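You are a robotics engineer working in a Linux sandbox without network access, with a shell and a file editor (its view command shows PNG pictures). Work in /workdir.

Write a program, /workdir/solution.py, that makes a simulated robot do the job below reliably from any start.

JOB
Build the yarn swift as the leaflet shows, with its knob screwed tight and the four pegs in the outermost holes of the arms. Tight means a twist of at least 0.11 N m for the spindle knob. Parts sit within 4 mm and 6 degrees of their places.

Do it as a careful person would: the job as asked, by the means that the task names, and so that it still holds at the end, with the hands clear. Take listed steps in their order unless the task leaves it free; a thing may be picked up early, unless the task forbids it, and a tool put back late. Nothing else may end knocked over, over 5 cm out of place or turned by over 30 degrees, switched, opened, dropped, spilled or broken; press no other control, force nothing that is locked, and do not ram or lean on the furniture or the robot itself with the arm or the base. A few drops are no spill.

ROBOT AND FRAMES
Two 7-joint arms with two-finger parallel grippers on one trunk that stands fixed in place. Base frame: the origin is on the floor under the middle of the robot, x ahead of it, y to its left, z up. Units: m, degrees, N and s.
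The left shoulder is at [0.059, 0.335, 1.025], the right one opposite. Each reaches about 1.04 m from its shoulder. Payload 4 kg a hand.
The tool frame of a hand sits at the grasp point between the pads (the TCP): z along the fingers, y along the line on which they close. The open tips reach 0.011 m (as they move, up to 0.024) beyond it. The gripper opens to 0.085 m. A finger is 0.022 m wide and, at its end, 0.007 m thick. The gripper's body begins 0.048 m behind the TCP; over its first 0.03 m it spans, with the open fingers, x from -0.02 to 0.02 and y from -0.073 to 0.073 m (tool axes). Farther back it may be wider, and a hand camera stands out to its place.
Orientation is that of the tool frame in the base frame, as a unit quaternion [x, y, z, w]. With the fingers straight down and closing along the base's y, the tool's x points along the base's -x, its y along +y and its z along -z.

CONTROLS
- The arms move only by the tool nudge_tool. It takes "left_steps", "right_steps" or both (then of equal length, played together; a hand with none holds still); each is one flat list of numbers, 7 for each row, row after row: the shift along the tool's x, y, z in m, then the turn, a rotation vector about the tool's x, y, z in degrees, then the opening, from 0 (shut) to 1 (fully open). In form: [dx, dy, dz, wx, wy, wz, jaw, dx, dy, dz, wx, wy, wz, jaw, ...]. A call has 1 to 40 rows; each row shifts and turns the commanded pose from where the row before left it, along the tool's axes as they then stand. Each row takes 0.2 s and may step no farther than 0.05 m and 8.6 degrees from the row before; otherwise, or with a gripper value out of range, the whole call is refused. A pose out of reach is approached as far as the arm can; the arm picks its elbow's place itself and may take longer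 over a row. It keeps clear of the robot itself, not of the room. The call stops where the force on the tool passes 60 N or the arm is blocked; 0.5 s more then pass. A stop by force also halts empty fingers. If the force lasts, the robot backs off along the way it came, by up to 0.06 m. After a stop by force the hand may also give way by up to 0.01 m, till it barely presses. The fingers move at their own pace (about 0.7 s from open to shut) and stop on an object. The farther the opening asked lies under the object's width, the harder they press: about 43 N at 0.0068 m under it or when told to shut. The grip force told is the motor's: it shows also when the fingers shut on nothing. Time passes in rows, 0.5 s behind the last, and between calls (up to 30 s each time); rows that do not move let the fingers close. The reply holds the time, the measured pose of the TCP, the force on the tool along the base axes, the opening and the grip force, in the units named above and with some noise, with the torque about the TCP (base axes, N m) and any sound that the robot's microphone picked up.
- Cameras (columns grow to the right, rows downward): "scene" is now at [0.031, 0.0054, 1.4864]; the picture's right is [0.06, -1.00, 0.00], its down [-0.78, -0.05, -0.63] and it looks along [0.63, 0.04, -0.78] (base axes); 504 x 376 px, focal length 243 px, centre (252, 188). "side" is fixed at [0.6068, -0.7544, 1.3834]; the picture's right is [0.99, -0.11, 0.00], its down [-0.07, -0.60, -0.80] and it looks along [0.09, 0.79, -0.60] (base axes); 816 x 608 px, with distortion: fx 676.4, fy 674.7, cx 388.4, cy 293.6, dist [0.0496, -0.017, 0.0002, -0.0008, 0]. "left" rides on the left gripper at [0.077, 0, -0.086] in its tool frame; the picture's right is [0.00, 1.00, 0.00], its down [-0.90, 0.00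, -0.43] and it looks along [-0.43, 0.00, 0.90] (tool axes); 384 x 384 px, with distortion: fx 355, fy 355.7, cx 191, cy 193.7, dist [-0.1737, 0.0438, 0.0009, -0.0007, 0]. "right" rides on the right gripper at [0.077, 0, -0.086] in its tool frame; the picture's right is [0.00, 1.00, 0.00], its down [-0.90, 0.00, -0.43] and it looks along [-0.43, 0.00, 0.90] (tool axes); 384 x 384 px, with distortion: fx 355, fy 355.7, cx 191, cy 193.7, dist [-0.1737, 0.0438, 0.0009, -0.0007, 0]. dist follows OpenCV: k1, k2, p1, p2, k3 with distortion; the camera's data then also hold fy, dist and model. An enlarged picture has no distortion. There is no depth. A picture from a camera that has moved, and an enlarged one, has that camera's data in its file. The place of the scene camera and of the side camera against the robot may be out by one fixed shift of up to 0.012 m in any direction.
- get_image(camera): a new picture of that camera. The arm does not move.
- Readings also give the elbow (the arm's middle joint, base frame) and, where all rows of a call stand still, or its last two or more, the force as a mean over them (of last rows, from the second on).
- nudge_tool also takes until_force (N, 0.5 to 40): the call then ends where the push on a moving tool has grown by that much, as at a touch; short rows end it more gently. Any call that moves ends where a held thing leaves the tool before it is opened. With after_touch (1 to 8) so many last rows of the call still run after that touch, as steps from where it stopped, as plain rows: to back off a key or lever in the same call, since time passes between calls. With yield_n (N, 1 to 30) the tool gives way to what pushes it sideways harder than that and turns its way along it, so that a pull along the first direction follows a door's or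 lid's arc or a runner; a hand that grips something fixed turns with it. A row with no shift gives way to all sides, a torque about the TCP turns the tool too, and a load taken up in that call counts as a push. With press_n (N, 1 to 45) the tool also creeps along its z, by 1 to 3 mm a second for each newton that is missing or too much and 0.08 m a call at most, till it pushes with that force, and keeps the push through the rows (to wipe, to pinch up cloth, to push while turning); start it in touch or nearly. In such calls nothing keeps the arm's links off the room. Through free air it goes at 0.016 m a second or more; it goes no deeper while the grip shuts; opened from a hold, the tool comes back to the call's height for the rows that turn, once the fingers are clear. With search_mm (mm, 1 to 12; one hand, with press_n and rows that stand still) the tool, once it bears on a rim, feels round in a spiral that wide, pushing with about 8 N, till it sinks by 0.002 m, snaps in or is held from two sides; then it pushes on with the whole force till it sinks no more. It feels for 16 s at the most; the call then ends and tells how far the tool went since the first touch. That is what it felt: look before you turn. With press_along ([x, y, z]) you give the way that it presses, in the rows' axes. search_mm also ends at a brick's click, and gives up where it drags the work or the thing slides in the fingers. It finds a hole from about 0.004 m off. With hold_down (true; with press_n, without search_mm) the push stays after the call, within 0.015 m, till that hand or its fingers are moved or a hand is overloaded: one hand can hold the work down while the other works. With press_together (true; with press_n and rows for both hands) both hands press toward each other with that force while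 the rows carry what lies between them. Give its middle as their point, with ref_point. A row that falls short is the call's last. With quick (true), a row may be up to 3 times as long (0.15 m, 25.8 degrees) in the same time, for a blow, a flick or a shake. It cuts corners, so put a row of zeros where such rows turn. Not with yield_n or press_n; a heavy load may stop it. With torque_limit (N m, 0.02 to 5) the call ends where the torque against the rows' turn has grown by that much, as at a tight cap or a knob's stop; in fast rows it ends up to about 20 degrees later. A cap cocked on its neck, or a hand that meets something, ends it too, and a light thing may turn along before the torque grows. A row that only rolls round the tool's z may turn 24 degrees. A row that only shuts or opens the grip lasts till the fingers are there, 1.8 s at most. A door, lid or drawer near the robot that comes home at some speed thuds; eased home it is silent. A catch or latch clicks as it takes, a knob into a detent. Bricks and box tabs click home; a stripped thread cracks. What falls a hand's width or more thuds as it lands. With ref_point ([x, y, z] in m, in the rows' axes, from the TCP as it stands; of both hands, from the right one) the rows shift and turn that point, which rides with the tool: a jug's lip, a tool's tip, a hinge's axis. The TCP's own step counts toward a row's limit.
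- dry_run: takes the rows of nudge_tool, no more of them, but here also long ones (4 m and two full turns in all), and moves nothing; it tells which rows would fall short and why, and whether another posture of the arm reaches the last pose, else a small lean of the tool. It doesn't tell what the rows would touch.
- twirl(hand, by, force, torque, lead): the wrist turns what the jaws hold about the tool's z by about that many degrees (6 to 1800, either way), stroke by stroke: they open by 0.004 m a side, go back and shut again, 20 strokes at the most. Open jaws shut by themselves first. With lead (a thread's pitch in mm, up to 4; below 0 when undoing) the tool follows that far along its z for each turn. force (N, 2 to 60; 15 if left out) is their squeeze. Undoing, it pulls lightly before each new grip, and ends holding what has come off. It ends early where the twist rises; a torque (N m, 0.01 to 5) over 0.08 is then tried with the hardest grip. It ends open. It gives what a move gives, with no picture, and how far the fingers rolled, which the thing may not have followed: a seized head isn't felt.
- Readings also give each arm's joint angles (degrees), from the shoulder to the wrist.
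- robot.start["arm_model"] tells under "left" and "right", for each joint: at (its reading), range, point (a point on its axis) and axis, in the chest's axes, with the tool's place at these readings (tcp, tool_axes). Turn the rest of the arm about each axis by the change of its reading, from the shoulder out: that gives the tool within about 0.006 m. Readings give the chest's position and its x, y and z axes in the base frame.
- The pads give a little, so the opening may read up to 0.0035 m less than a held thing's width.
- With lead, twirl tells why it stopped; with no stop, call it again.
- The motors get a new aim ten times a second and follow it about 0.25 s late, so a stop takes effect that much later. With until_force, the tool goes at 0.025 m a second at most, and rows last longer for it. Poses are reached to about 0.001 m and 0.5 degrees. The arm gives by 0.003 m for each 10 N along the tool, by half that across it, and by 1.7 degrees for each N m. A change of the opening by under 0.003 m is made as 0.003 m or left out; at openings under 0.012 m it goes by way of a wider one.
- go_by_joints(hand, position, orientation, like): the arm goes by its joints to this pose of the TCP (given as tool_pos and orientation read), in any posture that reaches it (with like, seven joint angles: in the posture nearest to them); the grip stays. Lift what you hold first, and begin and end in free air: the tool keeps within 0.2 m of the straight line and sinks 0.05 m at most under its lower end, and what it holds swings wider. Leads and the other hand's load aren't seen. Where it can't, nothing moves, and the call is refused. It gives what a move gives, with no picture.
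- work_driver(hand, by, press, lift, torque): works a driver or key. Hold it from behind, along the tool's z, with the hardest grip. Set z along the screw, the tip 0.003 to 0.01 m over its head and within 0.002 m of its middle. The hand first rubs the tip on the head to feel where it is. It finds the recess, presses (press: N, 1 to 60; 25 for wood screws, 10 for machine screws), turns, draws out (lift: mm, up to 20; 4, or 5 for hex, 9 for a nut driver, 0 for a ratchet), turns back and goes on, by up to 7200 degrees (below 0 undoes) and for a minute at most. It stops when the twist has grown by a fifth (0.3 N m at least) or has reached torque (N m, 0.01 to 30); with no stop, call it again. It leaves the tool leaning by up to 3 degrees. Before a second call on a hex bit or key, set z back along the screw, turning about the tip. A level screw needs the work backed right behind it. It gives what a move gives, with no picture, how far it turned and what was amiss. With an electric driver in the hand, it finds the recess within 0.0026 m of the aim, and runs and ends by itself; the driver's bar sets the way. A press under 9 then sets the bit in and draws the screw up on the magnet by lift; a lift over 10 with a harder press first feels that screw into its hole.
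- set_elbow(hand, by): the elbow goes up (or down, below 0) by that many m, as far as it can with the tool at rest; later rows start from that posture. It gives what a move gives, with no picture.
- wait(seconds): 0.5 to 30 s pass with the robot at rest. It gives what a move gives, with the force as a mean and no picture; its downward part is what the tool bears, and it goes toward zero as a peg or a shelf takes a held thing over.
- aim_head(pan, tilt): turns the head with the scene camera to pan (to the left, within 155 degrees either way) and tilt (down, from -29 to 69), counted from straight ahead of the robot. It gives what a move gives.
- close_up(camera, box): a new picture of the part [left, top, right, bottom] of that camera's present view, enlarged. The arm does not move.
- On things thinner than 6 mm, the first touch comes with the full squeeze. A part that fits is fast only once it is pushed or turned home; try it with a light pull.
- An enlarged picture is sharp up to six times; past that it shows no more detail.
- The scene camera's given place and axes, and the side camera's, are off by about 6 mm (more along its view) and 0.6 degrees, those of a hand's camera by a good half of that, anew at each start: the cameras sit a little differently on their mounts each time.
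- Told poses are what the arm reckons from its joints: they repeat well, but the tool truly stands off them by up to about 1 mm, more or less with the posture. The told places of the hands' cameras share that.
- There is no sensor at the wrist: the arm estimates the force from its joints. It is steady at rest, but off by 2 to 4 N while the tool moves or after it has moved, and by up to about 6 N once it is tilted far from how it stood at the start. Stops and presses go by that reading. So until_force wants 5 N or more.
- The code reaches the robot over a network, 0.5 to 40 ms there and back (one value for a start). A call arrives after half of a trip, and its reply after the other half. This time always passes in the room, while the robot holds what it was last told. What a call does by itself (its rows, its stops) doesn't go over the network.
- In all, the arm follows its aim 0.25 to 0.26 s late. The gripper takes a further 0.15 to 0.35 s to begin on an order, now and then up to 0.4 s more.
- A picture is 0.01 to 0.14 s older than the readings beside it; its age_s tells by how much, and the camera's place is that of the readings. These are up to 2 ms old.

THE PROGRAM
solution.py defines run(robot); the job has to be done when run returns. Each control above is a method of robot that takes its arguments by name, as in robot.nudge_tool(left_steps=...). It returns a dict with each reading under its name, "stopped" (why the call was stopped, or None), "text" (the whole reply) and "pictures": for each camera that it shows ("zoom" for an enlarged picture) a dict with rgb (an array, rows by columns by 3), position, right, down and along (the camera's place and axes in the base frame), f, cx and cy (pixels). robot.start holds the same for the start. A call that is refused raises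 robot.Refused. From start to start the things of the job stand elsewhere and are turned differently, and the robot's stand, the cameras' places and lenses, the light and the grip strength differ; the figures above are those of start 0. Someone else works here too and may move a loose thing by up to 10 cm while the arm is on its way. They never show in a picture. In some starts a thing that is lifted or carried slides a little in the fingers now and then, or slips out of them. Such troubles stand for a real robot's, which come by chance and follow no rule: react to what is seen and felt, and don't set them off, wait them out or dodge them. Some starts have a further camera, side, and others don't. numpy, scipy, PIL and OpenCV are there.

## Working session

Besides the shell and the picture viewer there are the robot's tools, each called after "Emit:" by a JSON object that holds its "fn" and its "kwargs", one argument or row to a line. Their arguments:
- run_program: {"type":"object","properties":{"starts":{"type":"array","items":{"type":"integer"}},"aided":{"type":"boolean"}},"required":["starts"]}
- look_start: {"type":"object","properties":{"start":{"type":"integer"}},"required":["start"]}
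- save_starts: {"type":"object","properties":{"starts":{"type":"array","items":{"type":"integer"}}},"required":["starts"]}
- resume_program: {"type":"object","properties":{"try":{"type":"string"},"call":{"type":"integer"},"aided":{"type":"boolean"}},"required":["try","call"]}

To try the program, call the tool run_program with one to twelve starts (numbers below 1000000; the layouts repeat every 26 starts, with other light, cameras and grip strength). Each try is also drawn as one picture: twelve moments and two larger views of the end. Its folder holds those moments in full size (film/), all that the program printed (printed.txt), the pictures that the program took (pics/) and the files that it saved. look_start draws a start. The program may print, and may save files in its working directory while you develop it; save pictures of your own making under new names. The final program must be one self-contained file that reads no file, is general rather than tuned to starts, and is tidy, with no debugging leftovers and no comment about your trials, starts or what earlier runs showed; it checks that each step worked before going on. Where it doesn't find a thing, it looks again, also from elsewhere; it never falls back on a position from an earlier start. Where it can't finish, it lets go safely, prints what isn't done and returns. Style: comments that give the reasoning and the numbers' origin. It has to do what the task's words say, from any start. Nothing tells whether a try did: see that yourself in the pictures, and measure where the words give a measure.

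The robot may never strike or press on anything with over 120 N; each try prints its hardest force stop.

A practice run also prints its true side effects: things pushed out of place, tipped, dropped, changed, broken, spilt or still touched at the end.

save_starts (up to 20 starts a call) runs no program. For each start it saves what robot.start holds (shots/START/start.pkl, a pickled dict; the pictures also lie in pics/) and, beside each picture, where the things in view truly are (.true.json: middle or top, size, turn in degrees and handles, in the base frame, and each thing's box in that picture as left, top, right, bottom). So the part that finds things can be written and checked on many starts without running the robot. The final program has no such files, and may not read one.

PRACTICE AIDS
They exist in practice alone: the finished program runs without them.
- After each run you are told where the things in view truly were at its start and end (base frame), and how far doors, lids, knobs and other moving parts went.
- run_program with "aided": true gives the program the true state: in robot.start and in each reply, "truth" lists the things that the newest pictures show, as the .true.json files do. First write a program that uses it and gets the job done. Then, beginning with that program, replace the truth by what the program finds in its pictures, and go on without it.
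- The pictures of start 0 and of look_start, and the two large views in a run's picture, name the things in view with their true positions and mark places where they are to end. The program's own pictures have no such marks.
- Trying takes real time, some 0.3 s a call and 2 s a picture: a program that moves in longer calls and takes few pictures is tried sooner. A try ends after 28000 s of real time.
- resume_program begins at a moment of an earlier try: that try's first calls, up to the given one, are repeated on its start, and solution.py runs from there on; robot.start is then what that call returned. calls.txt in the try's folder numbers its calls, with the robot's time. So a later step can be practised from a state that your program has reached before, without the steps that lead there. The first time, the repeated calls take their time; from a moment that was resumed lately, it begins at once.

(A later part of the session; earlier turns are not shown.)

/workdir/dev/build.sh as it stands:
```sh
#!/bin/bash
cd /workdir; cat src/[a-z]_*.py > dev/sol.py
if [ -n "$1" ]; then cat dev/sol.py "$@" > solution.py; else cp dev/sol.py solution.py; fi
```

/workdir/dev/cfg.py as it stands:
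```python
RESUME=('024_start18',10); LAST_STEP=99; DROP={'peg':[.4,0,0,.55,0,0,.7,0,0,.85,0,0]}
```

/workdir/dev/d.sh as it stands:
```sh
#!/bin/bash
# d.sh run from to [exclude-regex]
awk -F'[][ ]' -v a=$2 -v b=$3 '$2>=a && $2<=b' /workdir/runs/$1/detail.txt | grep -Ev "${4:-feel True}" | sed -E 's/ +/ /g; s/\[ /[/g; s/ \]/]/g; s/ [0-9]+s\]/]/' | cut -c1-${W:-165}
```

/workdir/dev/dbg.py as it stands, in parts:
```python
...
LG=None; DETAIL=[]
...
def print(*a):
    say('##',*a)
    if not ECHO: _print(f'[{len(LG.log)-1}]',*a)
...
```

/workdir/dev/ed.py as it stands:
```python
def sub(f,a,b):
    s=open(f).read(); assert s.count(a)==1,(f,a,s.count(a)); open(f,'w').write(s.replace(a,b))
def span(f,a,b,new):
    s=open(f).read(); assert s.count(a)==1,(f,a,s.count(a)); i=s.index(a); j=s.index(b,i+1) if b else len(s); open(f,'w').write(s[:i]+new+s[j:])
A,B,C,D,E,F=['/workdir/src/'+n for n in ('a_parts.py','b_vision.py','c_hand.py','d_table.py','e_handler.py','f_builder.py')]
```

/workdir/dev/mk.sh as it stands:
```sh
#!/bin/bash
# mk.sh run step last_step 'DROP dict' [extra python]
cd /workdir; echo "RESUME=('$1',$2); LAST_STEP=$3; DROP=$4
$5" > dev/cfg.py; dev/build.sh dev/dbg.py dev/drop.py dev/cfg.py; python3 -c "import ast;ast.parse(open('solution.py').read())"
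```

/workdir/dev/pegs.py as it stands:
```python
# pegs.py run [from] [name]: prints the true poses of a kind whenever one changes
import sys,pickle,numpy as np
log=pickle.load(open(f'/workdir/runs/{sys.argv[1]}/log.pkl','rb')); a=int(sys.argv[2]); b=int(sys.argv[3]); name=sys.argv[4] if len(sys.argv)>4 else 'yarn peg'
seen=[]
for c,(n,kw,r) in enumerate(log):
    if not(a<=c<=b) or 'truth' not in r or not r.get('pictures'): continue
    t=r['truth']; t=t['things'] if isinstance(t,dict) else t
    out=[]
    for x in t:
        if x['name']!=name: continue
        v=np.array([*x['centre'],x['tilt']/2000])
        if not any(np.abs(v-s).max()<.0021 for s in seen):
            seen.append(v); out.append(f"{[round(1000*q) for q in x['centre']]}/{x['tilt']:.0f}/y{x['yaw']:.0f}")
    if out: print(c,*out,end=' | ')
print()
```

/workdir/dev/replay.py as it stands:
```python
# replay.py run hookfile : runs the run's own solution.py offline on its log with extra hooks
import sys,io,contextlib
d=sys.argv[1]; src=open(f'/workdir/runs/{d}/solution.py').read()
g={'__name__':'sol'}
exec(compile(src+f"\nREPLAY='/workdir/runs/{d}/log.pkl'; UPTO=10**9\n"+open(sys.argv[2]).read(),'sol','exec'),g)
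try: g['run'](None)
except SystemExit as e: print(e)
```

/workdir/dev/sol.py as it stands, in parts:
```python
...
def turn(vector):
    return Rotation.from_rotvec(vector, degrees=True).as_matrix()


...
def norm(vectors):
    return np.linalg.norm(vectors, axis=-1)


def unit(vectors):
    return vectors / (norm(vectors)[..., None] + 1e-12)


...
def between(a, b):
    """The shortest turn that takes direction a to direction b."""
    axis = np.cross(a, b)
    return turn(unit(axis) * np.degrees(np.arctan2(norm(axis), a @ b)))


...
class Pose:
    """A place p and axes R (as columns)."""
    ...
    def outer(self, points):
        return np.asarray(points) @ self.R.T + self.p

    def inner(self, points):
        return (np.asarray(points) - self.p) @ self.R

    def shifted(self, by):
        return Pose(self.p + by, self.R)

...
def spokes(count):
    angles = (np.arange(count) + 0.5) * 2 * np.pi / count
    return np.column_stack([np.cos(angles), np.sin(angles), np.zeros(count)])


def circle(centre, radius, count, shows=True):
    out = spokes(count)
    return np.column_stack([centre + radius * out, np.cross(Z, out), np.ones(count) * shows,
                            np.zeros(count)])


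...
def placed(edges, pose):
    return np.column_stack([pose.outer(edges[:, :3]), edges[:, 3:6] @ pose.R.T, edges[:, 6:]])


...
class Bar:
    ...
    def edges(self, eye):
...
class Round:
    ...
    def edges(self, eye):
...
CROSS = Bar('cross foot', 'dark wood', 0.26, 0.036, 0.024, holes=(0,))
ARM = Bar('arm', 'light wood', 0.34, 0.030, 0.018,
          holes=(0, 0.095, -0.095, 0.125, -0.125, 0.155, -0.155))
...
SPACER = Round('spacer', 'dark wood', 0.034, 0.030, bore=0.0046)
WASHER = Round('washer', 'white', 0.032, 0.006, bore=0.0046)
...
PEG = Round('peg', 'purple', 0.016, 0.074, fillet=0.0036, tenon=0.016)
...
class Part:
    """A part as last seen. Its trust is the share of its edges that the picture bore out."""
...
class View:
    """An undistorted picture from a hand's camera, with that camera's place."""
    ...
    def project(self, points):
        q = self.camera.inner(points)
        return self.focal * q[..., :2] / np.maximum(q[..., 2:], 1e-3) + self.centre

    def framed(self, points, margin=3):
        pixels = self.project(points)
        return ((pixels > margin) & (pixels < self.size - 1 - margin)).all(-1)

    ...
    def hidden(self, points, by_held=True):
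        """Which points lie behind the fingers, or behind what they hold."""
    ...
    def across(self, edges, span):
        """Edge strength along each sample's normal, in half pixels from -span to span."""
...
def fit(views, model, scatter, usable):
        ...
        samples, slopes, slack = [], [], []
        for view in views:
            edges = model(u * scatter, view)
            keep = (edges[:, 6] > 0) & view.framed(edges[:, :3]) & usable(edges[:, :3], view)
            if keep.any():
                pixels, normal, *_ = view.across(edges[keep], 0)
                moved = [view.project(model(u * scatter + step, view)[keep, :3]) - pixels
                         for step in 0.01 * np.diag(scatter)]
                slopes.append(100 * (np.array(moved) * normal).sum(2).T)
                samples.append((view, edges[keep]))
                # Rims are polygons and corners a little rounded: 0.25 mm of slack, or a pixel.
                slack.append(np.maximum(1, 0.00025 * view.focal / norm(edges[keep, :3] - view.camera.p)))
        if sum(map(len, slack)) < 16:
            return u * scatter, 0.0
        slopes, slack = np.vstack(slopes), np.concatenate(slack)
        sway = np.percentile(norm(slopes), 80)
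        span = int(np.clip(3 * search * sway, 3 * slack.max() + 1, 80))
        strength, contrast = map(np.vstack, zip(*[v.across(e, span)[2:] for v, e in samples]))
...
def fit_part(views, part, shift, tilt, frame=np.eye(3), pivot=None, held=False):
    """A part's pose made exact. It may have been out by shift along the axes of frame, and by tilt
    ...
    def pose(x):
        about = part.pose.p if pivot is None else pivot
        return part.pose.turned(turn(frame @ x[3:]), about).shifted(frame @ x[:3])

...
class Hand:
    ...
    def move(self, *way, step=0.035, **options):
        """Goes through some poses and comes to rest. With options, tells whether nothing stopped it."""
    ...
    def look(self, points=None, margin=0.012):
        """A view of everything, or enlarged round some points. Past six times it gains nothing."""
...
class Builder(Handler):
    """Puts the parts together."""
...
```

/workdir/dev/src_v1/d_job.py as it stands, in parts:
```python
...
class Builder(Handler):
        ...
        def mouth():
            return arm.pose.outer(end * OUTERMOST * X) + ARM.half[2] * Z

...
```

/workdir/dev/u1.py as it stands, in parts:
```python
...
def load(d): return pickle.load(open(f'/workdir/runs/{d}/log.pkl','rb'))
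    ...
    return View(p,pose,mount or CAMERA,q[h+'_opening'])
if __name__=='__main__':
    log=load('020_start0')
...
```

```bash
cd /workdir && python3 dev/pegs.py 025_start18 0 560; dev/d.sh 025_start18 28 215 'feel True|dry|hold|plan peg \[[0-9]+\. |swift|stop:' | cut -c1-150 | head -60
```

```text
0 [615, -255, 792]/0/y-90 [672, -255, 792]/0/y-90 [729, -255, 792]/0/y-90 [786, -255, 792]/0/y-90 | 29 [616, -255, 832]/0/y-90 | 38 [561, -78, 748]/90/y124 | 77 [672, -255, 832]/0/y-90 | 82 [491, 61, 881]/0/y-90 | 85 [490, 105, 881]/0/y-90 | 90 [527, 83, 851]/0/y-90 | 93 [526, 83, 847]/0/y-90 | 130 [729, -255, 832]/0/y-90 | 135 [718, 47, 882]/1/y-75 | 138 [706, 90, 882]/1/y-75 | 143 [747, 76, 850]/0/y-75 | 146 [747, 76, 846]/0/y-75 | 182 [786, -255, 832]/0/y-90 | 191 [574, -156, 748]/90/y-117 | 450 [587, 119, 847]/0/y-116 [782, 14, 848]/0/y-102 | 484 [574, -156, 788]/90/y-117 | 486 [583, -395, 777]/91/y-91 | 495 [582, -402, 748]/90/y-90 | 505 [582, -401, 787]/90/y-90 | 510 [501, -111, 881]/4/y-133 | 513 [523, -73, 881]/4/y-133 | 518 [499, -175, 35]/59/y-109 [681, -15, 826]/90/y27 [481, -69, 851]/2/y-136 | 519 [541, -221, 62]/53/y-135 | 521 [489, -556, 8]/90/y51 [481, -69, 847]/2/y-136 | 525 [336, -746, 8]/90/y51 | 556 [681, -37, 826]/90/y1 [478, 0, 847]/0/y-162 | 
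[30] SOUND thud
[30] ## DROPPED at [0.58 -0.14 0.93]
[31] ## peg: it slipped out of the fingers
[38] stock peg729,-256 peg672,-256 peg807,-273/90(0.57)
[51] inspect peg [516. 83. 867.1] tilt 0.2 q 0.00 | err [-45. 161. 111.1] tilt 90
[51] == confirm peg False
[60] stock peg728,-255 peg671,-255 peg785,-255 peg807,-273/90(0.23)
[61] plan peg [671.2 -254.8 800.] tilt 0.0 q 1.00 | err [-0.8 0.2 -0.] tilt 0 ('right', 0, 22, 0.036, '->', 0, 22)
[70] plan peg [671.6 -254.7 800.8] tilt 0.0 q 0.92 | err [-0.4 0.3 0.8] tilt 0 ('right', 0, 22, 0.036, '->', 0, 22)
[86] target arm [633.2 -29.3 808.9] tilt 0.2 q 0.65 yaw 133.8 | err [-0.8 -0.3 -0.1] tilt 0 yaw -46.0
[91] rocked -0.3 q 0.68
[105] inspect peg [526.1 83. 856.5] tilt 0.1 q 1.00 | err [0.1 -0. 1.5] tilt 0
[105] == confirm peg True
[105] >>>> step 12 peg resume at 103
[113] stock peg728,-255 peg785,-255 peg807,-273/90(0.09)
[114] plan peg [728.1 -254.6 801.6] tilt 0.0 q 1.00 | err [-0.9 0.4 1.6] tilt 0 ('right', 0, 34, 0.036, '->', 15, 34)
[123] plan peg [728.2 -254.9 799.8] tilt 0.0 q 0.90 | err [-0.8 0.1 -0.2] tilt 0 ('right', 0, 34, 0.036, '->', 15, 34)
[139] target arm [633.3 -29.3 806.1] tilt 0.9 q 0.78 yaw -136.7 | err [-0.7 -0.3 -2.9] tilt 0 yaw -46.0
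[144] rocked -0.9 q 0.70
[158] inspect peg [746. 76.5 855.8] tilt 0.6 q 1.00 | err [-0. 0.5 0.8] tilt 1
[158] == confirm peg True
[158] >>>> step 13 peg resume at 156
[165] stock peg785,-255 peg807,-273/90(0.04)
[166] plan peg [784.7 -254.6 800.2] tilt 0.0 q 1.00 | err [-1.3 0.4 0.2] tilt 0 ('right', 0, 22, 0.036, '->', 0, 22)
[175] plan peg [785.6 -254.8 800.3] tilt 0.0 q 0.90 | err [-0.4 0.2 0.3] tilt 0 ('right', 0, 22, 0.036, '->', 0, 22)
[183] SOUND thud
[183] ## DROPPED at [0.64 -0.19 0.93]
[184] ## peg: it slipped out of the fingers
[191] stock peg594,-165(0.74) peg559,-147/7(0.69)
[203] inspect peg [523.7 -135.4 857.8] tilt 0.7 q 0.00 | err [-50.3 20.6 101.8] tilt 90
[203] == confirm peg False
[209] stock peg567,-151/87
[209] ## fetch peg [566.9 -151.3 753.3] tilt 87.1 q 0.78 | err [-7.1 4.7 -2.7] tilt 90 yaw 152
[209] plan peg [566.9 -151.3 753.3] tilt 87.1 q 0.78 | err [-7.1 4.7 -2.7] tilt 90 None
[210] plan peg [566.9 -151.3 753.3] tilt 87.1 q 0.78 | err [-7.1 4.7 -2.7] tilt 90 ('right', -28, -3, 0.029, '->', 0, 0)
[211] plan peg [575. -395. 747.9] tilt 90.0 q 1.00 | err [1. -239. -8.1] tilt 90 ('right', 0, 50, 0.036, '->', -45, -40)
[212] plan peg [566.9 -151.3 753.3] tilt 87.1 q 0.78 | err [-7.1 4.7 -2.7] tilt 90 ('right', -28, -3, 0.029, '->', 0, 0)
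```

View /workdir/runs/025_start18/film.png

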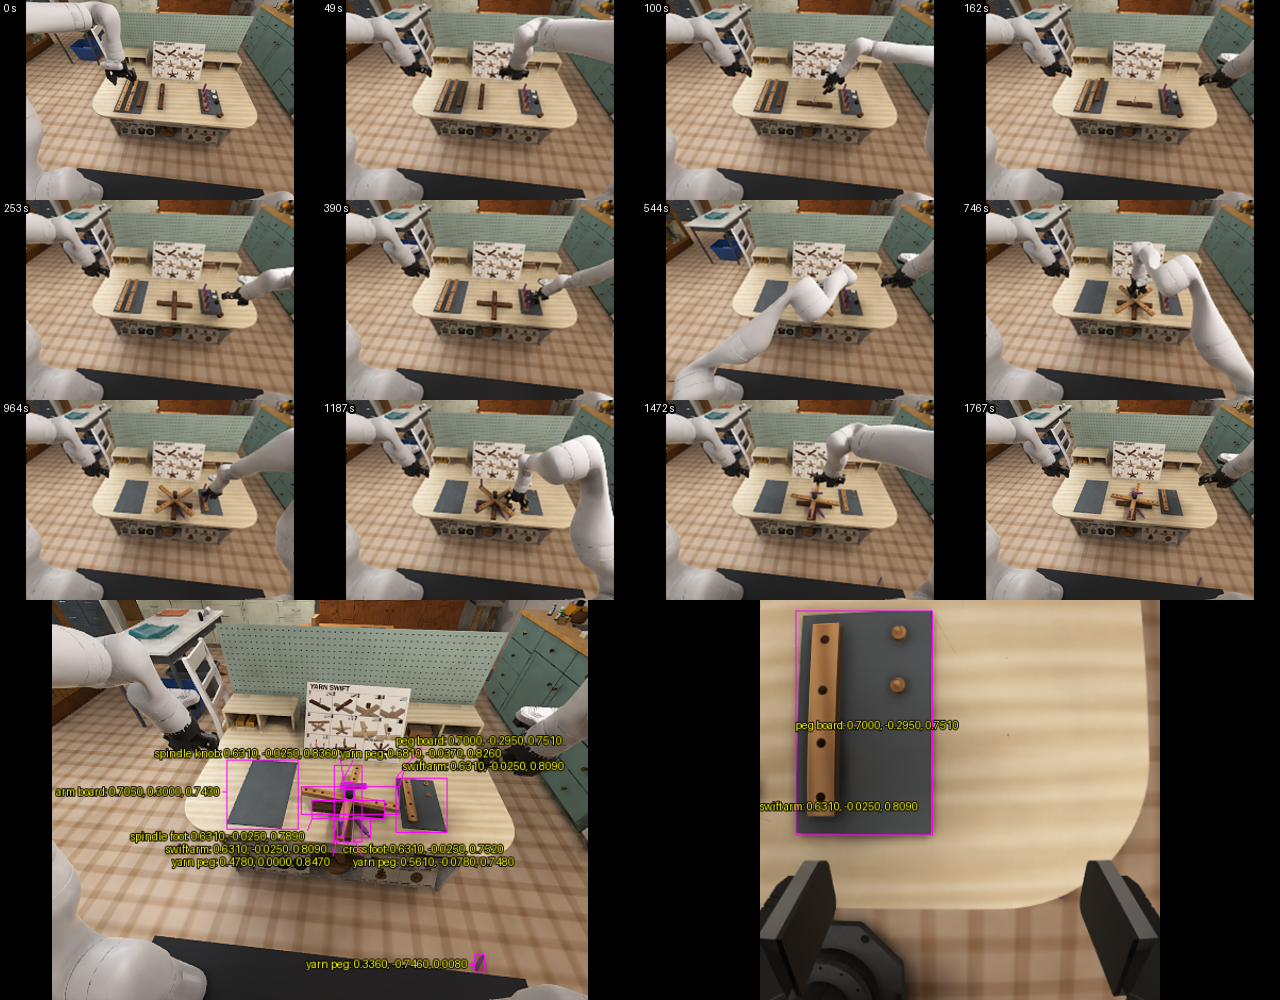

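```bash
cd /workdir && dev/d.sh 025_start18 213 230 'xxx' | cut -c1-150 | head -8; echo ...; dev/d.sh 025_start18 425 535 'dry|plan peg \[[0-9]+\. ' | cut -c1-160; python3 dev/show.py 025_start18 -l 509:520 | cut -c1-170
```

```text
[219] plan peg [566.9 -151.3 753.3] tilt 87.1 q 0.78 | err [-7.1 4.7 -2.7] tilt 90 ('right', -28, -3, 0.029, '->', 0, 0)
[220] plan peg [635. -395. 747.9] tilt 90.0 q 1.00 | err [61. -239. -8.1] tilt 90 ('right', 0, 50, 0.036, '->', -45, -40)
[221] plan peg [566.9 -151.3 753.3] tilt 87.1 q 0.78 | err [-7.1 4.7 -2.7] tilt 90 ('right', -28, -3, 0.029, '->', 0, 0)
[226] plan peg [566.9 -151.3 753.3] tilt 87.1 q 0.78 | err [-7.1 4.7 -2.7] tilt 90 ('right', -28, -3, 0.029, '->', 0, 0)
[227] plan peg [695. -395. 747.9] tilt 90.0 q 1.00 | err [121. -239. -8.1] tilt 90 ('right', 0, 50, 0.036, '->', -45, -40)
[228] plan peg [566.9 -151.3 753.3] tilt 87.1 q 0.78 | err [-7.1 4.7 -2.7] tilt 90 ('right', -28, -3, 0.029, '->', 0, 0)
...
[425] plan peg [755. -445. 747.9] tilt 90.0 q 1.00 | err [181. -289. -8.1] tilt 90 ('right', -90, 50, 0.036, '->', -45, -40)
[426] plan peg [566.9 -151.3 753.3] tilt 87.1 q 0.78 | err [-7.1 4.7 -2.7] tilt 90 ('right', -28, -3, 0.029, '->', -90, 0)
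[431] plan arm [633.5 -28.7 809.6] tilt 0.0 q 1.00 yaw -136.2 | err [-0.5 0.3 0.6] tilt 0 yaw -46.0 ('right', 44, 10, 0.05, '->', 44, 10)
[438] plan arm [633. -29.5 809.4] tilt 0.0 q 0.66 yaw -136.8 | err [-1. -0.5 0.4] tilt 0 yaw -46.0 ('right', 43, 10, 0.05, '->', 44, 10)
[441] feel True [0.3 0. 0.1] F [-0.1, 2.3, 2.4]
[446] turned arms -27.3
[446] ## peg: the fingers had no room to grip it
[450] stock peg566,-150/87
[453] swift spindle foot [633. -29.5 752.6] tilt 0.0 q 1.00 yaw 89.3 | err [-1. -0.5 0.6] tilt 0 yaw -91.0 arm [633. -29.5 809.6] tilt 0.0 q 1.00 yaw 107.5 | er
[460] inspect peg [479.8 -79.2 853.1] tilt 3.4 q 0.00 | err [-81.2 -1.2 97.1] tilt 90
[460] == confirm peg False
[465] stock peg565,-74/88 peg566,-152/88
[465] ## fetch peg [566.3 -151.6 753.3] tilt 87.8 q 0.87 | err [-7.7 4.4 -2.7] tilt 90 yaw 152
[465] plan peg [566.3 -151.6 753.3] tilt 87.8 q 0.87 | err [-7.7 4.4 -2.7] tilt 90 None
[466] plan peg [566.3 -151.6 753.3] tilt 87.8 q 0.87 | err [-7.7 4.4 -2.7] tilt 90 ('right', -28, -2, 0.036, '->', 0, 0)
[467] plan peg [575. -395. 747.9] tilt 90.0 q 1.00 | err [1. -239. -8.1] tilt 90 ('right', 0, 50, 0.036, '->', -30, -40)
[468] plan peg [566.3 -151.6 753.3] tilt 87.8 q 0.87 | err [-7.7 4.4 -2.7] tilt 90 ('right', -28, -2, 0.036, '->', 0, 0)
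[477] plan peg [567.6 -152.1 749.2] tilt 88.6 q 0.75 | err [-6.4 3.9 -6.8] tilt 90 ('right', -27, -1, 0.036, '->', 0, 0)
[480] feel True [-0.3 0.2 -0.2] F [1.2, -0.3, 1.4]
[484] hold peg [567.9 -152.9 788.7] tilt 88.8 q 0.88 | err [-6.1 3.1 -7.3] tilt 90 in hand [-5.19 0.01 20.13]
[486] hold peg [575.8 -395. 777.7] tilt 89.9 q 0.83 | err [-7.2 0. -7.3] tilt 91 in hand [-5.36 -0.04 20.35]
[488] feel True [-0.2 -0.4 1.8] F [-1.2, -1.1, 5.5]
[490] put down peg [574.4 -395.3 748.5] tilt 90.0 q 1.00 | err [-8.6 -0.3 -36.5] tilt 91
[491] plan peg [574.4 -395.3 748.5] tilt 90.0 q 1.00 | err [-8.6 -0.3 -36.5] tilt 91 ('right', 0, 50, 0.036, '->', -30, -40)
[498] plan peg [573.2 -401.1 751.] tilt 86.4 q 0.82 | err [-8.8 0.9 -5.] tilt 90 ('right', -1, 46, 0.036, '->', -30, -40)
[501] feel True [-0.2 0.3 0.3] F [-0.7, -0.7, 0.9]
[505] hold peg [573.4 -400.8 791.1] tilt 85.8 q 0.90 | err [-8.6 0.2 -3.9] tilt 90 in hand [1.69 -0.39 28.93]
[511] hold peg [503.9 -112.4 889.2] tilt 1.4 q 0.93 | err [2.9 -1.4 0.2] tilt 4 in hand [1.34 -0.25 29.16]
[514] hold peg [525.6 -74.5 889.7] tilt 1.6 q 0.91 | err [2.6 -1.5 0.7] tilt 4 in hand [1.3 -0.13 29.2]
[514] target arm [632.2 -27.6 806.9] tilt 0.6 q 0.62 yaw -163.5 | err [-0.8 1.4 -2.1] tilt 0 yaw -72.0
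[517] SOUND thud
[517] feel True [0.2 0. 0.1] F [0.8, 0.2, 2.2]
[518] hold peg [483.2 -70.4 859.6] tilt 0.7 q 0.72 | err [2.2 -1.4 0.6] tilt 2 in hand [1.02 -0.84 29.99]
[519] rocked 0.1 q 0.64
[520] feel True [0.2 0. 0.1] F [0.3, 2.3, 0.7]
[521] hold peg [482.9 -70.4 855.6] tilt 1.4 q 0.68 | err [1.9 -1.4 0.6] tilt 2 in hand [0.79 -0.73 30.15]
[528] inspect peg [481.3 -69.2 854.8] tilt 0.3 q 1.00 | err [-0.7 -0.2 -0.2] tilt 0
[528] == confirm peg True
[528] >>>> step 14 peg resume at 526
[533] stock peg566,-74/88
[533] ## fetch peg [565.6 -74.4 748.5] tilt 88.4 q 0.91 | err [4.6 3.6 -7.5] tilt 90 yaw 34
[533] plan peg [565.6 -74.4 748.5] tilt 88.4 q 0.91 | err [4.6 3.6 -7.5] tilt 90 None
[535] plan arm [633. -29.5 809.6] tilt 0.0 q 1.00 yaw -165.3 | err [2. -3.5 0.6] tilt 0 yaw -74.0 ('right', 15, 10, 0.05, '->', 15, 10)
509 nudge_tool right 1378.8 [0.519, -0.1211, 0.9127] 0.0157 [0.2, 1.3, 2.4] {'right_steps': 9}  []
510 close_up right 0.0 None None None {'box': [87, 76, 211, 200]}  []
511 close_up right 0.0 None None None {'box': [62, 103, 317, 358]}  []
512 nudge_tool right 1381.2 [0.5408, -0.0831, 0.9132] 0.0157 [0.5, -0.6, -2.6] {'right_steps': 9}  []
513 close_up right 0.0 None None None {'box': [164, 75, 288, 199]}  []
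514 close_up right 0.0 None None None {'box': [63, 102, 319, 358]}  []
515 nudge_tool right 1382.6 [0.4996, -0.0798, 0.8988] 0.0157 [1.0, 0.2, 0.5] {'right_steps': 4}  []
516 nudge_tool right 1383.7 [0.4987, -0.0801, 0.8987] 0.0157 [1.2, 2.1, -0.3] {'right_steps': 3}  []
517 nudge_tool right 1386.5 [0.4992, -0.08, 0.8831] 0.0157 [0.8, 0.2, 2.2] {'right_steps': 11, 'until_force': 6}  []
518 close_up right 0.0 None None None {'box': [63, 102, 319, 358]}  []
519 close_up right 0.0 None None None {'box': [108, 66, 267, 225]}  []
520 nudge_tool right 1387.9 [0.4992, -0.08, 0.8791] 0.0157 [0.3, 2.3, 0.7] {'right_steps': 4, 'until_force': 6}  []
```

View /workdir/pics/m.png

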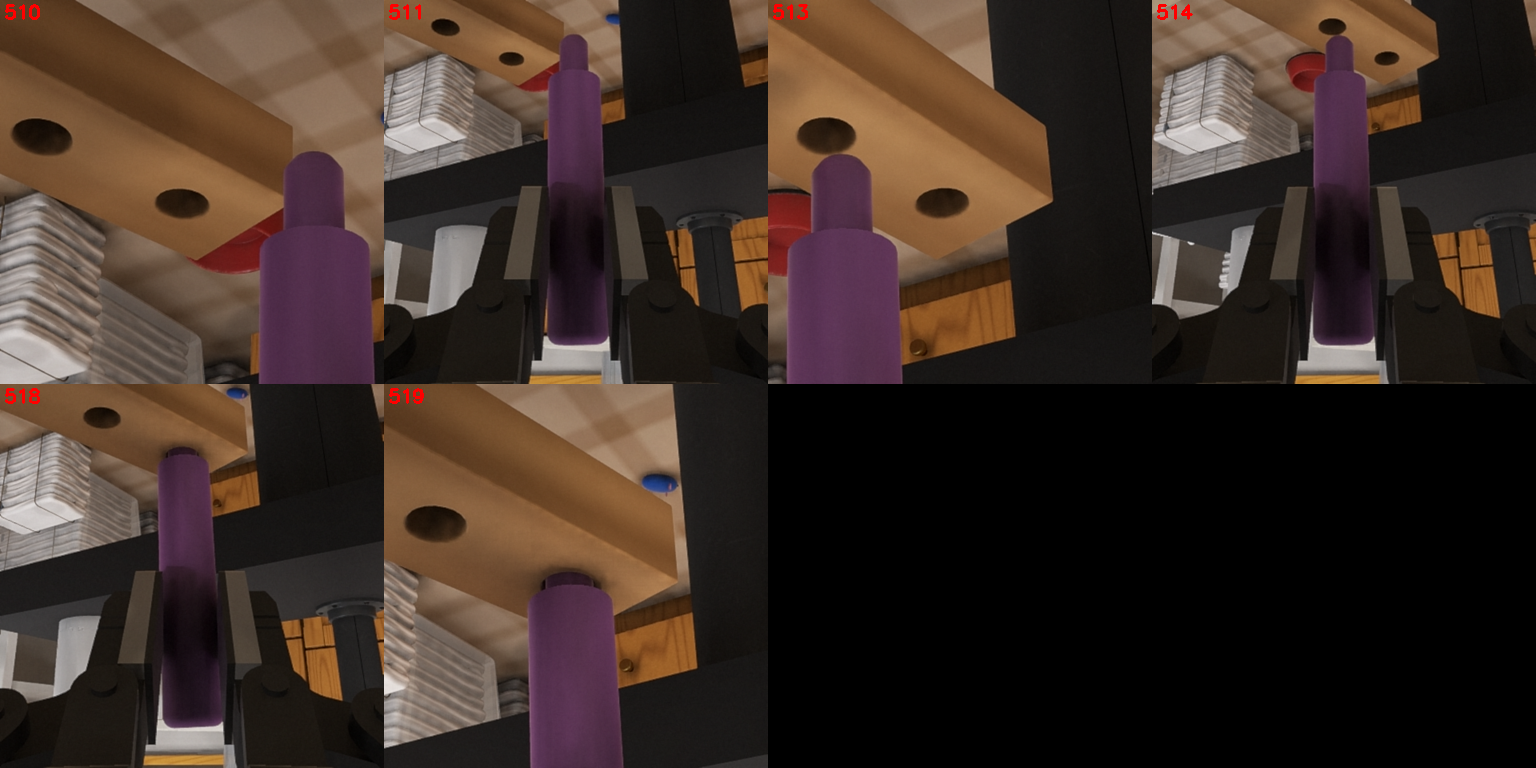

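```bash
cd /workdir && cat > dev/x3.py <<'EOF'
def enter(self, hand, seat, mouth, arm=None):
    kind=hand.held.kind; under=kind.half[2]+kind.tenon; nose=-under*Z
    radial=unit((mouth-self.table.built[0].pose.p)*(X+Y)); tang=np.cross(Z,radial)
    axes=between((hand.pose*hand.held.pose).R[:,2],Z)@hand.pose.R
    hand.move(Pose(mouth+(under+.005)*Z-axes@hand.held.pose.p,axes))
    local=arm.pose.inner(mouth)
    def see(arm):
        v=hand.look(arm.pose.outer(local),0.035); return fit_part([v],arm,[.0007,.0007,.0003],[0.05,2,0.7],arm.pose.R)
    for r,t in OFFS:
        a=see(arm); hole=a.pose.outer(local); 
        if (r,t)==OFFS[0]: bias=hole-mouth
        hole=hole-bias; hole[2]=mouth[2]
        ideal=hole-hand.pose.R@hand.held.pose.outer(nose)
        aim=Pose((ideal+(r*radial+t*tang)/1000).round(3),hand.aim.R)
        hand.move(aim.shifted(.003*Z)); a=see(a); za=a.pose.outer(local); off=(hand.pose.p-ideal)*1000
        out=[]
        for d in(.002,.004,.006):
            hand.move(aim.shifted(-d*Z),step=.002); b=see(a); m=(b.pose.outer(local)-za)*1000
            out.append('%.1f,%.1f,%.1f(%.2f)'%(m@radial,m@tang,m[2],b.trust))
        tr=[x['centre'] for x in LG.truth if x['name']=='yarn peg' and x['centre'][2]>.83]
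        _print('r %.1f t %.1f:'%(off@radial,off@tang),*out,[round(c[2]*1000) for c in tr])
        hand.move(aim.shifted(.005*Z),step=.002); arm=see(a)
    raise SystemExit
OFFS=[(0,0),(.7,0),(-.7,0),(1.4,0),(-1.4,0),(2.1,0),(-2.1,0),(3,0),(-3,0),(0,1.4),(0,-2.1),(0,3)]
Builder.enter=enter
_run3=run
def run(robot):
    try: _run3(robot)
    except SystemExit: pass
EOF
dev/mk.sh 024_start18 10 99 "{}" "$(cat dev/x3.py)"
```

```text
(no output)
```

Emit:
{"fn": "resume_program", "kwargs": {
  "try": "024_start18",
  "call": 550,
  "aided": true
}}

```text
start 18: the program ran to its end; ended at 1011 s after 171 calls; force stops 0; side effects: ys peg1 is still touched; picture: runs/026_start18/film.png
truly, at the start (base frame, m): spindle foot middle [0.712, 0.071, 0.789], turned -179.0 degrees; cross foot middle [0.713, 0.227, 0.758], turned -178.0 degrees; spindle spacer middle [0.566, -0.342, 0.759], turned -78.0 degrees; nylon washer middle [0.735, -0.335, 0.757], turned -90.0 degrees; nylon washer middle [0.795, -0.335, 0.757], turned -90.0 degrees; swift arm middle [0.705, 0.3, 0.755], turned 0.0 degrees; swift arm middle [0.705, 0.366, 0.755], turned 0.0 degrees; yarn peg middle [0.615, -0.255, 0.792], turned -90.0 degrees; yarn peg middle [0.672, -0.255, 0.792], turned -90.0 degrees; yarn peg middle [0.729, -0.255, 0.792], turned -90.0 degrees; yarn peg middle [0.786, -0.255, 0.792], turned -90.0 degrees; spindle knob middle [0.684, -0.343, 0.757], turned 73.0 degrees; arm board middle [0.705, 0.3, 0.743], turned -90.0 degrees
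truly, at the end (base frame, m): spindle foot middle [0.634, -0.029, 0.789], turned -91.0 degrees; cross foot middle [0.634, -0.029, 0.752], turned 179.0 degrees; spindle spacer middle [0.634, -0.03, 0.779], turned -78.0 degrees; nylon washer middle [0.635, -0.03, 0.821], turned -108.0 degrees; swift arm middle [0.634, -0.029, 0.809], turned -46.0 degrees; swift arm middle [0.634, -0.03, 0.809], turned 44.0 degrees; yarn peg middle [0.523, 0.079, 0.868], turned -90.0 degrees; yarn peg middle [0.672, -0.255, 0.792], turned -90.0 degrees; yarn peg middle [0.729, -0.255, 0.792], turned -90.0 degrees; yarn peg middle [0.786, -0.255, 0.792], turned -90.0 degrees; spindle knob middle [0.634, -0.029, 0.836], turned 76.0 degrees; arm board middle [0.705, 0.3, 0.743], turned -90.0 degrees; peg board middle [0.7, -0.295, 0.751], turned -90.0 degrees
r -0.3 t -0.4: 0.3,0.1,-0.4(0.67) -0.4,-0.1,0.1(0.70) 0.1,0.1,0.1(0.72) [857]
r 1.2 t 0.3: 0.5,-0.2,-0.7(0.69) 0.7,-0.0,-1.5(0.66) -0.0,-0.3,-0.8(0.67) [857]
r 0.1 t -0.2: 0.5,0.0,-0.1(0.68) 0.4,0.0,-0.1(0.70) -0.2,0.2,0.3(0.66) [857]
r 1.8 t -0.6: 0.0,0.2,-2.1(0.70) 0.2,0.6,-3.2(0.67) 0.6,0.7,-5.2(0.69) [857]
r -1.2 t -0.1: -0.5,0.1,2.3(0.76) -0.1,0.4,-0.5(0.76) -0.1,0.4,-4.3(0.72) [857]
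r 1.8 t -0.1: 0.1,0.1,-1.3(0.68) -0.0,0.3,-3.6(0.69) 0.4,0.2,-5.7(0.67) [857]
r -2.1 t 0.3: 0.9,0.2,-4.5(0.70) 0.5,0.0,-3.4(0.76) 0.7,0.0,-5.7(0.73) [857]
r 3.0 t -0.2: -0.4,-0.1,-2.1(0.70) 0.1,-0.0,-3.8(0.70) 0.5,-0.1,-5.7(0.69) [857]
r -3.1 t -0.0: 0.1,-0.1,-1.8(0.76) 0.2,0.1,-3.7(0.70) 0.6,-0.1,-5.9(0.78) [857]
r -0.0 t 1.4: -0.1,0.4,0.1(0.71) 0.6,0.3,-0.3(0.71) 0.5,0.6,-0.0(0.66) [857]
r 0.6 t -1.2: -0.1,-0.7,-1.0(0.66) 0.4,-1.2,-2.5(0.68) 0.2,-1.5,-0.1(0.68) [857]
r 0.4 t 3.4: 0.3,-0.5,-2.0(0.75) 0.5,-0.6,-4.3(0.74) 0.5,-0.8,-5.5(0.73) [857]
calls 172 clock 1010.8 cpu 7
```

```bash
cd /workdir && cat > dev/h2.py <<'EOF'
_fp2=fit_part; REC=[]
def fit_part(views,part,shift,tilt,*a,**k):
    r=_fp2(views,part,shift,tilt,*a,**k)
    if part.kind is ARM and np.ndim(tilt) and list(tilt)==[0.05,2,0.7]: REC.append((len(LG.log)-1,views[0].__dict__|{'held':(views[0].held.pose.p,views[0].held.pose.R),'tool':(views[0].tool.p,views[0].tool.R),'camera':(views[0].camera.p,views[0].camera.R)},(r.pose.p,r.pose.R))); _pk.dump(REC,open('/workdir/dev/rec.pkl','wb'))
    return r
_print=lambda *a:None
EOF
python3 dev/replay.py 026_start18 dev/h2.py >/dev/null; cat > dev/u4.py <<'EOF'
from u1 import *
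REC=pickle.load(open('/workdir/dev/rec.pkl','rb'))
def V(d):
    v=View.__new__(View); v.__dict__.update(d); v.tool=Pose(*d['tool']); v.camera=Pose(*d['camera']); v.held=Part(PEG,Pose(*d['held'])); return v
trials=[[(c,V(d),Part(ARM,Pose(*p))) for c,d,p in REC[i+1:i+5]] for i in range(0,len(REC),6)]
def draw(v,part):
    im=cv2.resize(np.uint8(v.rgb[...,::-1]),None,fx=1,fy=1).copy(); e=placed(ARM.edges(part.pose.inner(v.camera.p)),part.pose); e=e[(e[:,6]>0)&~v.hidden(e[:,:3])]
    for p in v.project(e[:,:3]): cv2.circle(im,tuple(np.int32(p*8)),8,(0,255,0),-1,shift=3)
    return cv2.resize(im,(384,384))
if __name__=='__main__':
    print(trials[0][0][1].rgb.shape)
    cv2.imwrite('/workdir/pics/m.png',np.vstack([np.hstack([draw(v,p) for c,v,p in trials[k]]) for k in(4,6)]))
EOF
cd dev && python3 u4.py
```

```text
(384, 384, 3)
```

View /workdir/pics/m.png

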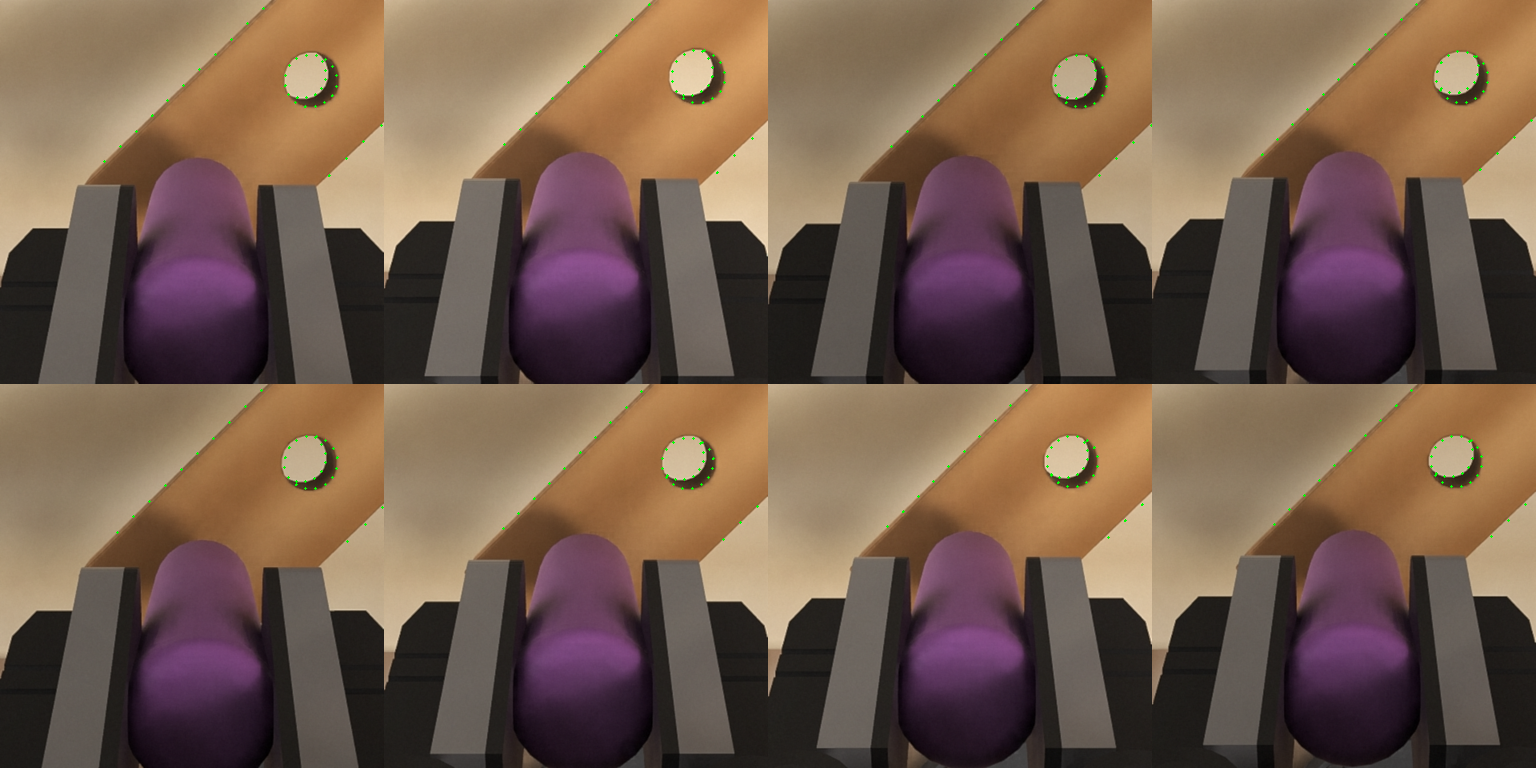

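```bash
cd /workdir && PYTHONPATH=dev python3 - <<'EOF'
from ed import *
sub(B,"""                slopes.append(100 * (np.array(moved) * normal).sum(2).T)
""","""                # A sample that jumps has changed over from one edge to another, and tells nothing.
                slopes.append(100 * ((np.array(moved) * normal).sum(2) * (norm(moved) < 1)).T)
""")
EOF
dev/build.sh; cat > dev/u5.py <<'EOF'
from u4 import *
for tr in trials:
    a=tr[0][2]; local=np.array([.155*np.sign(a.pose.inner([.52,.08,.818])[0]),0,.009*np.sign(a.pose.R[2,2])])
    f=lambda v,p:fit_part([v],p,[.0007,.0007,.0003],[0.05,2,0.7],p.pose.R)
    a=f(tr[0][1],a); za=a.pose.outer(local)[2]
    print('%.1f:'%((za-.818)*1000),*['%5.1f(%.2f)'%(((b:=f(v,a)).pose.outer(local)[2]-za)*1000,b.trust) for c,v,p in tr[1:]])
EOF
cd dev; python3 u5.py
```

```text
-0.2:  -0.7(0.67)   2.7(0.70)  -0.1(0.69)
-0.2:  -0.7(0.69)  -1.5(0.68)  -1.0(0.68)
-0.2:  -0.1(0.68)  -0.2(0.70)   0.2(0.66)
-0.2:  -2.2(0.68)  -3.2(0.64)  -4.9(0.72)
-0.6:  -0.7(0.70)   0.8(0.78)  -1.2(0.76)
-0.4:  -1.3(0.66)  -3.9(0.69)  -2.7(0.74)
2.5:  -4.2(0.70)  -3.4(0.76)  -5.7(0.73)
-0.2:  -2.2(0.72)  -3.9(0.70)  -5.6(0.72)
2.6:  -1.8(0.76)  -3.7(0.70)  -5.9(0.78)
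-0.2:  -0.2(0.69)  -0.4(0.69)  -0.0(0.66)
-0.3:  -1.1(0.66)  -2.3(0.68)  -0.1(0.68)
0.3:  -2.0(0.75)  -4.3(0.74)  -5.5(0.66)
```

```bash
cd /workdir/dev && cat > u6.py <<'EOF'
from u4 import *
import sol
# residuals per edge group at the true height
for k in (0,2,9):
    c,v,a=trials[k][0]
    a=Part(ARM,Pose([*a.pose.p[:2],.809],turn(a.yaw*Z)@turn(180*a.flipped*X)))
    a=fit_part([v],a,[.0007,.0007,1e-6],[1e-4,1e-4,.5])
    eye=a.pose.inner(v.camera.p); e0=ARM.edges(eye); e=placed(e0,a.pose); keep=(e[:,6]>0)&v.framed(e[:,:3])&~v.hidden(e[:,:3])
    pix,n,s,_=v.across(e[keep],8); off=(s.argmax(1)-s.shape[1]//2)/2; mm=off*norm(e[keep,:3]-v.camera.p)/v.focal*1000
    q=e0[keep]; hole=abs(q[:,1])<.006
    print(k,eye*1000,'px/mm %.1f'%(v.focal/norm(a.pose.outer(q[0,:3])-v.camera.p)/1000))
    for name,sel in(('top',hole&(q[:,2]*eye[2]>0)),('bot',hole&(q[:,2]*eye[2]<0)),('y+',q[:,1]>.014),('y-',q[:,1]<-.014)): print('  ',name,mm[sel])
c,v,a=trials[0][0]; cv2.imwrite('/workdir/pics/m.png',cv2.resize(np.uint8(v.rgb[20:140,250:370,::-1]),None,fx=6,fy=6,interpolation=cv2.INTER_CUBIC))
EOF
python3 u6.py
```

```text
0 [130.86 -23.71 209.18] px/mm 5.4
   top [ 0.28  1.1   1.47 -0.28 -0.18 -0.09  0.    1.47  1.1   0.28 -0.09 -0.18 -0.28 -0.37 -0.46 -0.46]
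   bot [-0.5 -0.4 -0.3 -0.2 -0.1  0.   0.1  0.2]
   y+ [-0.09 -0.09 -0.09]
   y- [0. 0. 0. 0. 0. 0. 0. 0. 0. 0. 0.]
2 [130.59 -23.46 208.58] px/mm 5.3
   top [ 0.18  1.02  1.48 -0.37 -0.28 -0.09  0.    1.48  1.11  0.28  0.   -0.09 -0.28 -0.37 -0.46 -0.46]
   bot [-0.5 -0.5 -0.3 -0.2 -0.1  0.   0.1  0.2]
   y+ [-0.09 -0.09 -0.09 -0.09]
   y- [0. 0. 0. 0. 0. 0. 0. 0. 0. 0. 0.]
9 [130.66 -21.75 208.68] px/mm 5.3
   top [ 0.19  0.94  1.5  -0.28 -0.28 -0.09  0.    1.5   1.03  0.28  0.   -0.09 -0.28 -0.37 -0.47 -0.47]
   bot [-0.51 -0.41 -0.31 -0.2  -0.1   0.    0.1   0.1 ]
   y+ [-0.09 -0.09 -0.09 -0.09]
   y- [0. 0. 0. 0. 0. 0. 0. 0. 0. 0. 0.]
```

View /workdir/pics/m.png

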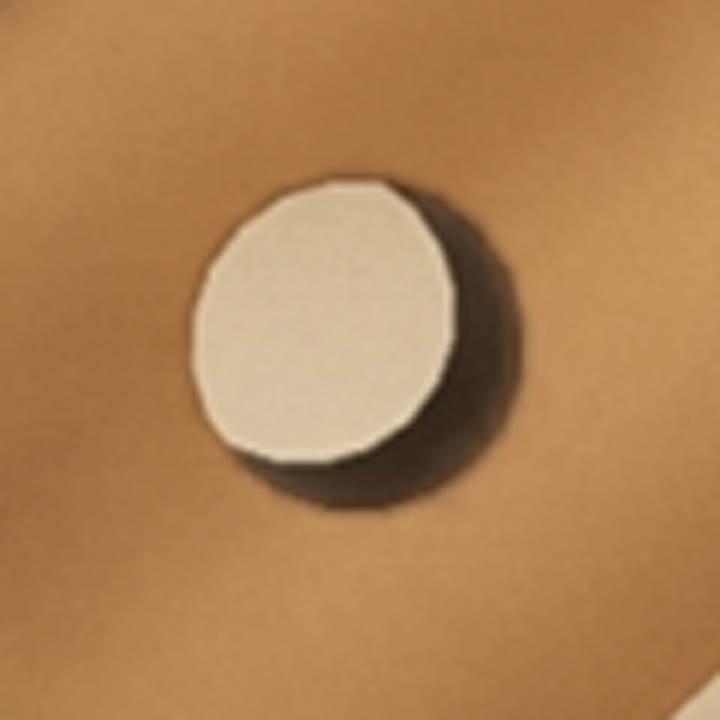

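```bash
cd /workdir && cat > dev/h3.py <<'EOF'
_fp2=fit_part; REC=[]
def fit_part(views,part,shift,tilt,*a,**k):
    r=_fp2(views,part,shift,tilt,*a,**k)
    if part.kind in(ARM,CROSS,SPACER,WASHER) and k.get('held') and len(views)==1:
        v=views[0]; REC.append((len(LG.log)-1,part.kind.name,v.__dict__|{'held':None,'tool':(v.tool.p,v.tool.R),'camera':(v.camera.p,v.camera.R)},((v.tool*r.pose).p,(v.tool*r.pose).R))); _pk.dump(REC,open('/workdir/dev/rec2.pkl','wb'))
    return r
_print=lambda *a:None
EOF
sed -i 's/UPTO=10\*\*9/UPTO=10**9/' dev/replay.py; timeout 500 python3 dev/replay.py 024_start18 dev/h3.py >/dev/null; cat > dev/u7.py <<'EOF'
from u4 import *
import sol
def ring(v,pose,x,z,r0):
    out=spokes(72); e0=circle([x,0,z],r0,72); e=placed(e0,pose); pix,n,s,_=v.across(e,4)
    o=(v.project(pose.outer(e0[:,:3]+1e-4*out))-pix); sc=(o*n).sum(1)*10   # px per mm outward
    off=(s.argmax(1)-s.shape[1]//2)/2/sc; good=(s.max(1)>8)&(abs(off)<.6)&~v.hidden(e[:,:3])&v.framed(e[:,:3])
    if good.sum()<30: return None
    A=np.column_stack([np.ones(72),out[:,:2]])[good]; return r0*1000+np.linalg.lstsq(A,off[good],rcond=None)[0][0]
print('peg holes',[round(ring(v,a.pose,.125*np.sign(a.pose.inner([.52,.08,.8])[0]),.009*np.sign(a.pose.R[2,2]),.005) or 0,2) for c,v,a in [t[0] for t in trials]])
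for c,name,d,p in pickle.load(open('/workdir/dev/rec2.pkl','rb')):
    if name not in('arm','cross foot'): continue
    v=View.__new__(View); v.__dict__.update(d); v.tool=Pose(*d['tool']); v.camera=Pose(*d['camera']); pose=Pose(*p)
    z=0 if pose.R[2,2]>0 else -(.009 if name=='arm' else .012)
    print(c,name,round(ring(v,pose,0,z,.0048) or 0,2),end=' | ')
EOF
cd dev; python3 u7.py
```

```text
peg holes [np.float64(5.02), np.float64(5.0), np.float64(5.01), np.float64(5.03), np.float64(5.01), np.float64(5.02), np.float64(4.96), np.float64(5.02), np.float64(4.95), np.float64(4.99), np.float64(5.01), np.float64(4.98)]
150 cross foot 4.68 | 156 cross foot 4.76 | 163 cross foot 4.5 | 165 cross foot 5.14 | 165 cross foot 5.14 | 165 cross foot 5.14 | 167 cross foot 0 | 167 cross foot 0 | 167 cross foot 0 | 356 arm 4.74 | 362 arm 4.85 | 369 arm 4.78 | 371 arm 0 | 407 arm 4.69 | 413 arm 4.62 | 420 arm 4.6 | 422 arm 0 | 424 arm 4.69 | 
```

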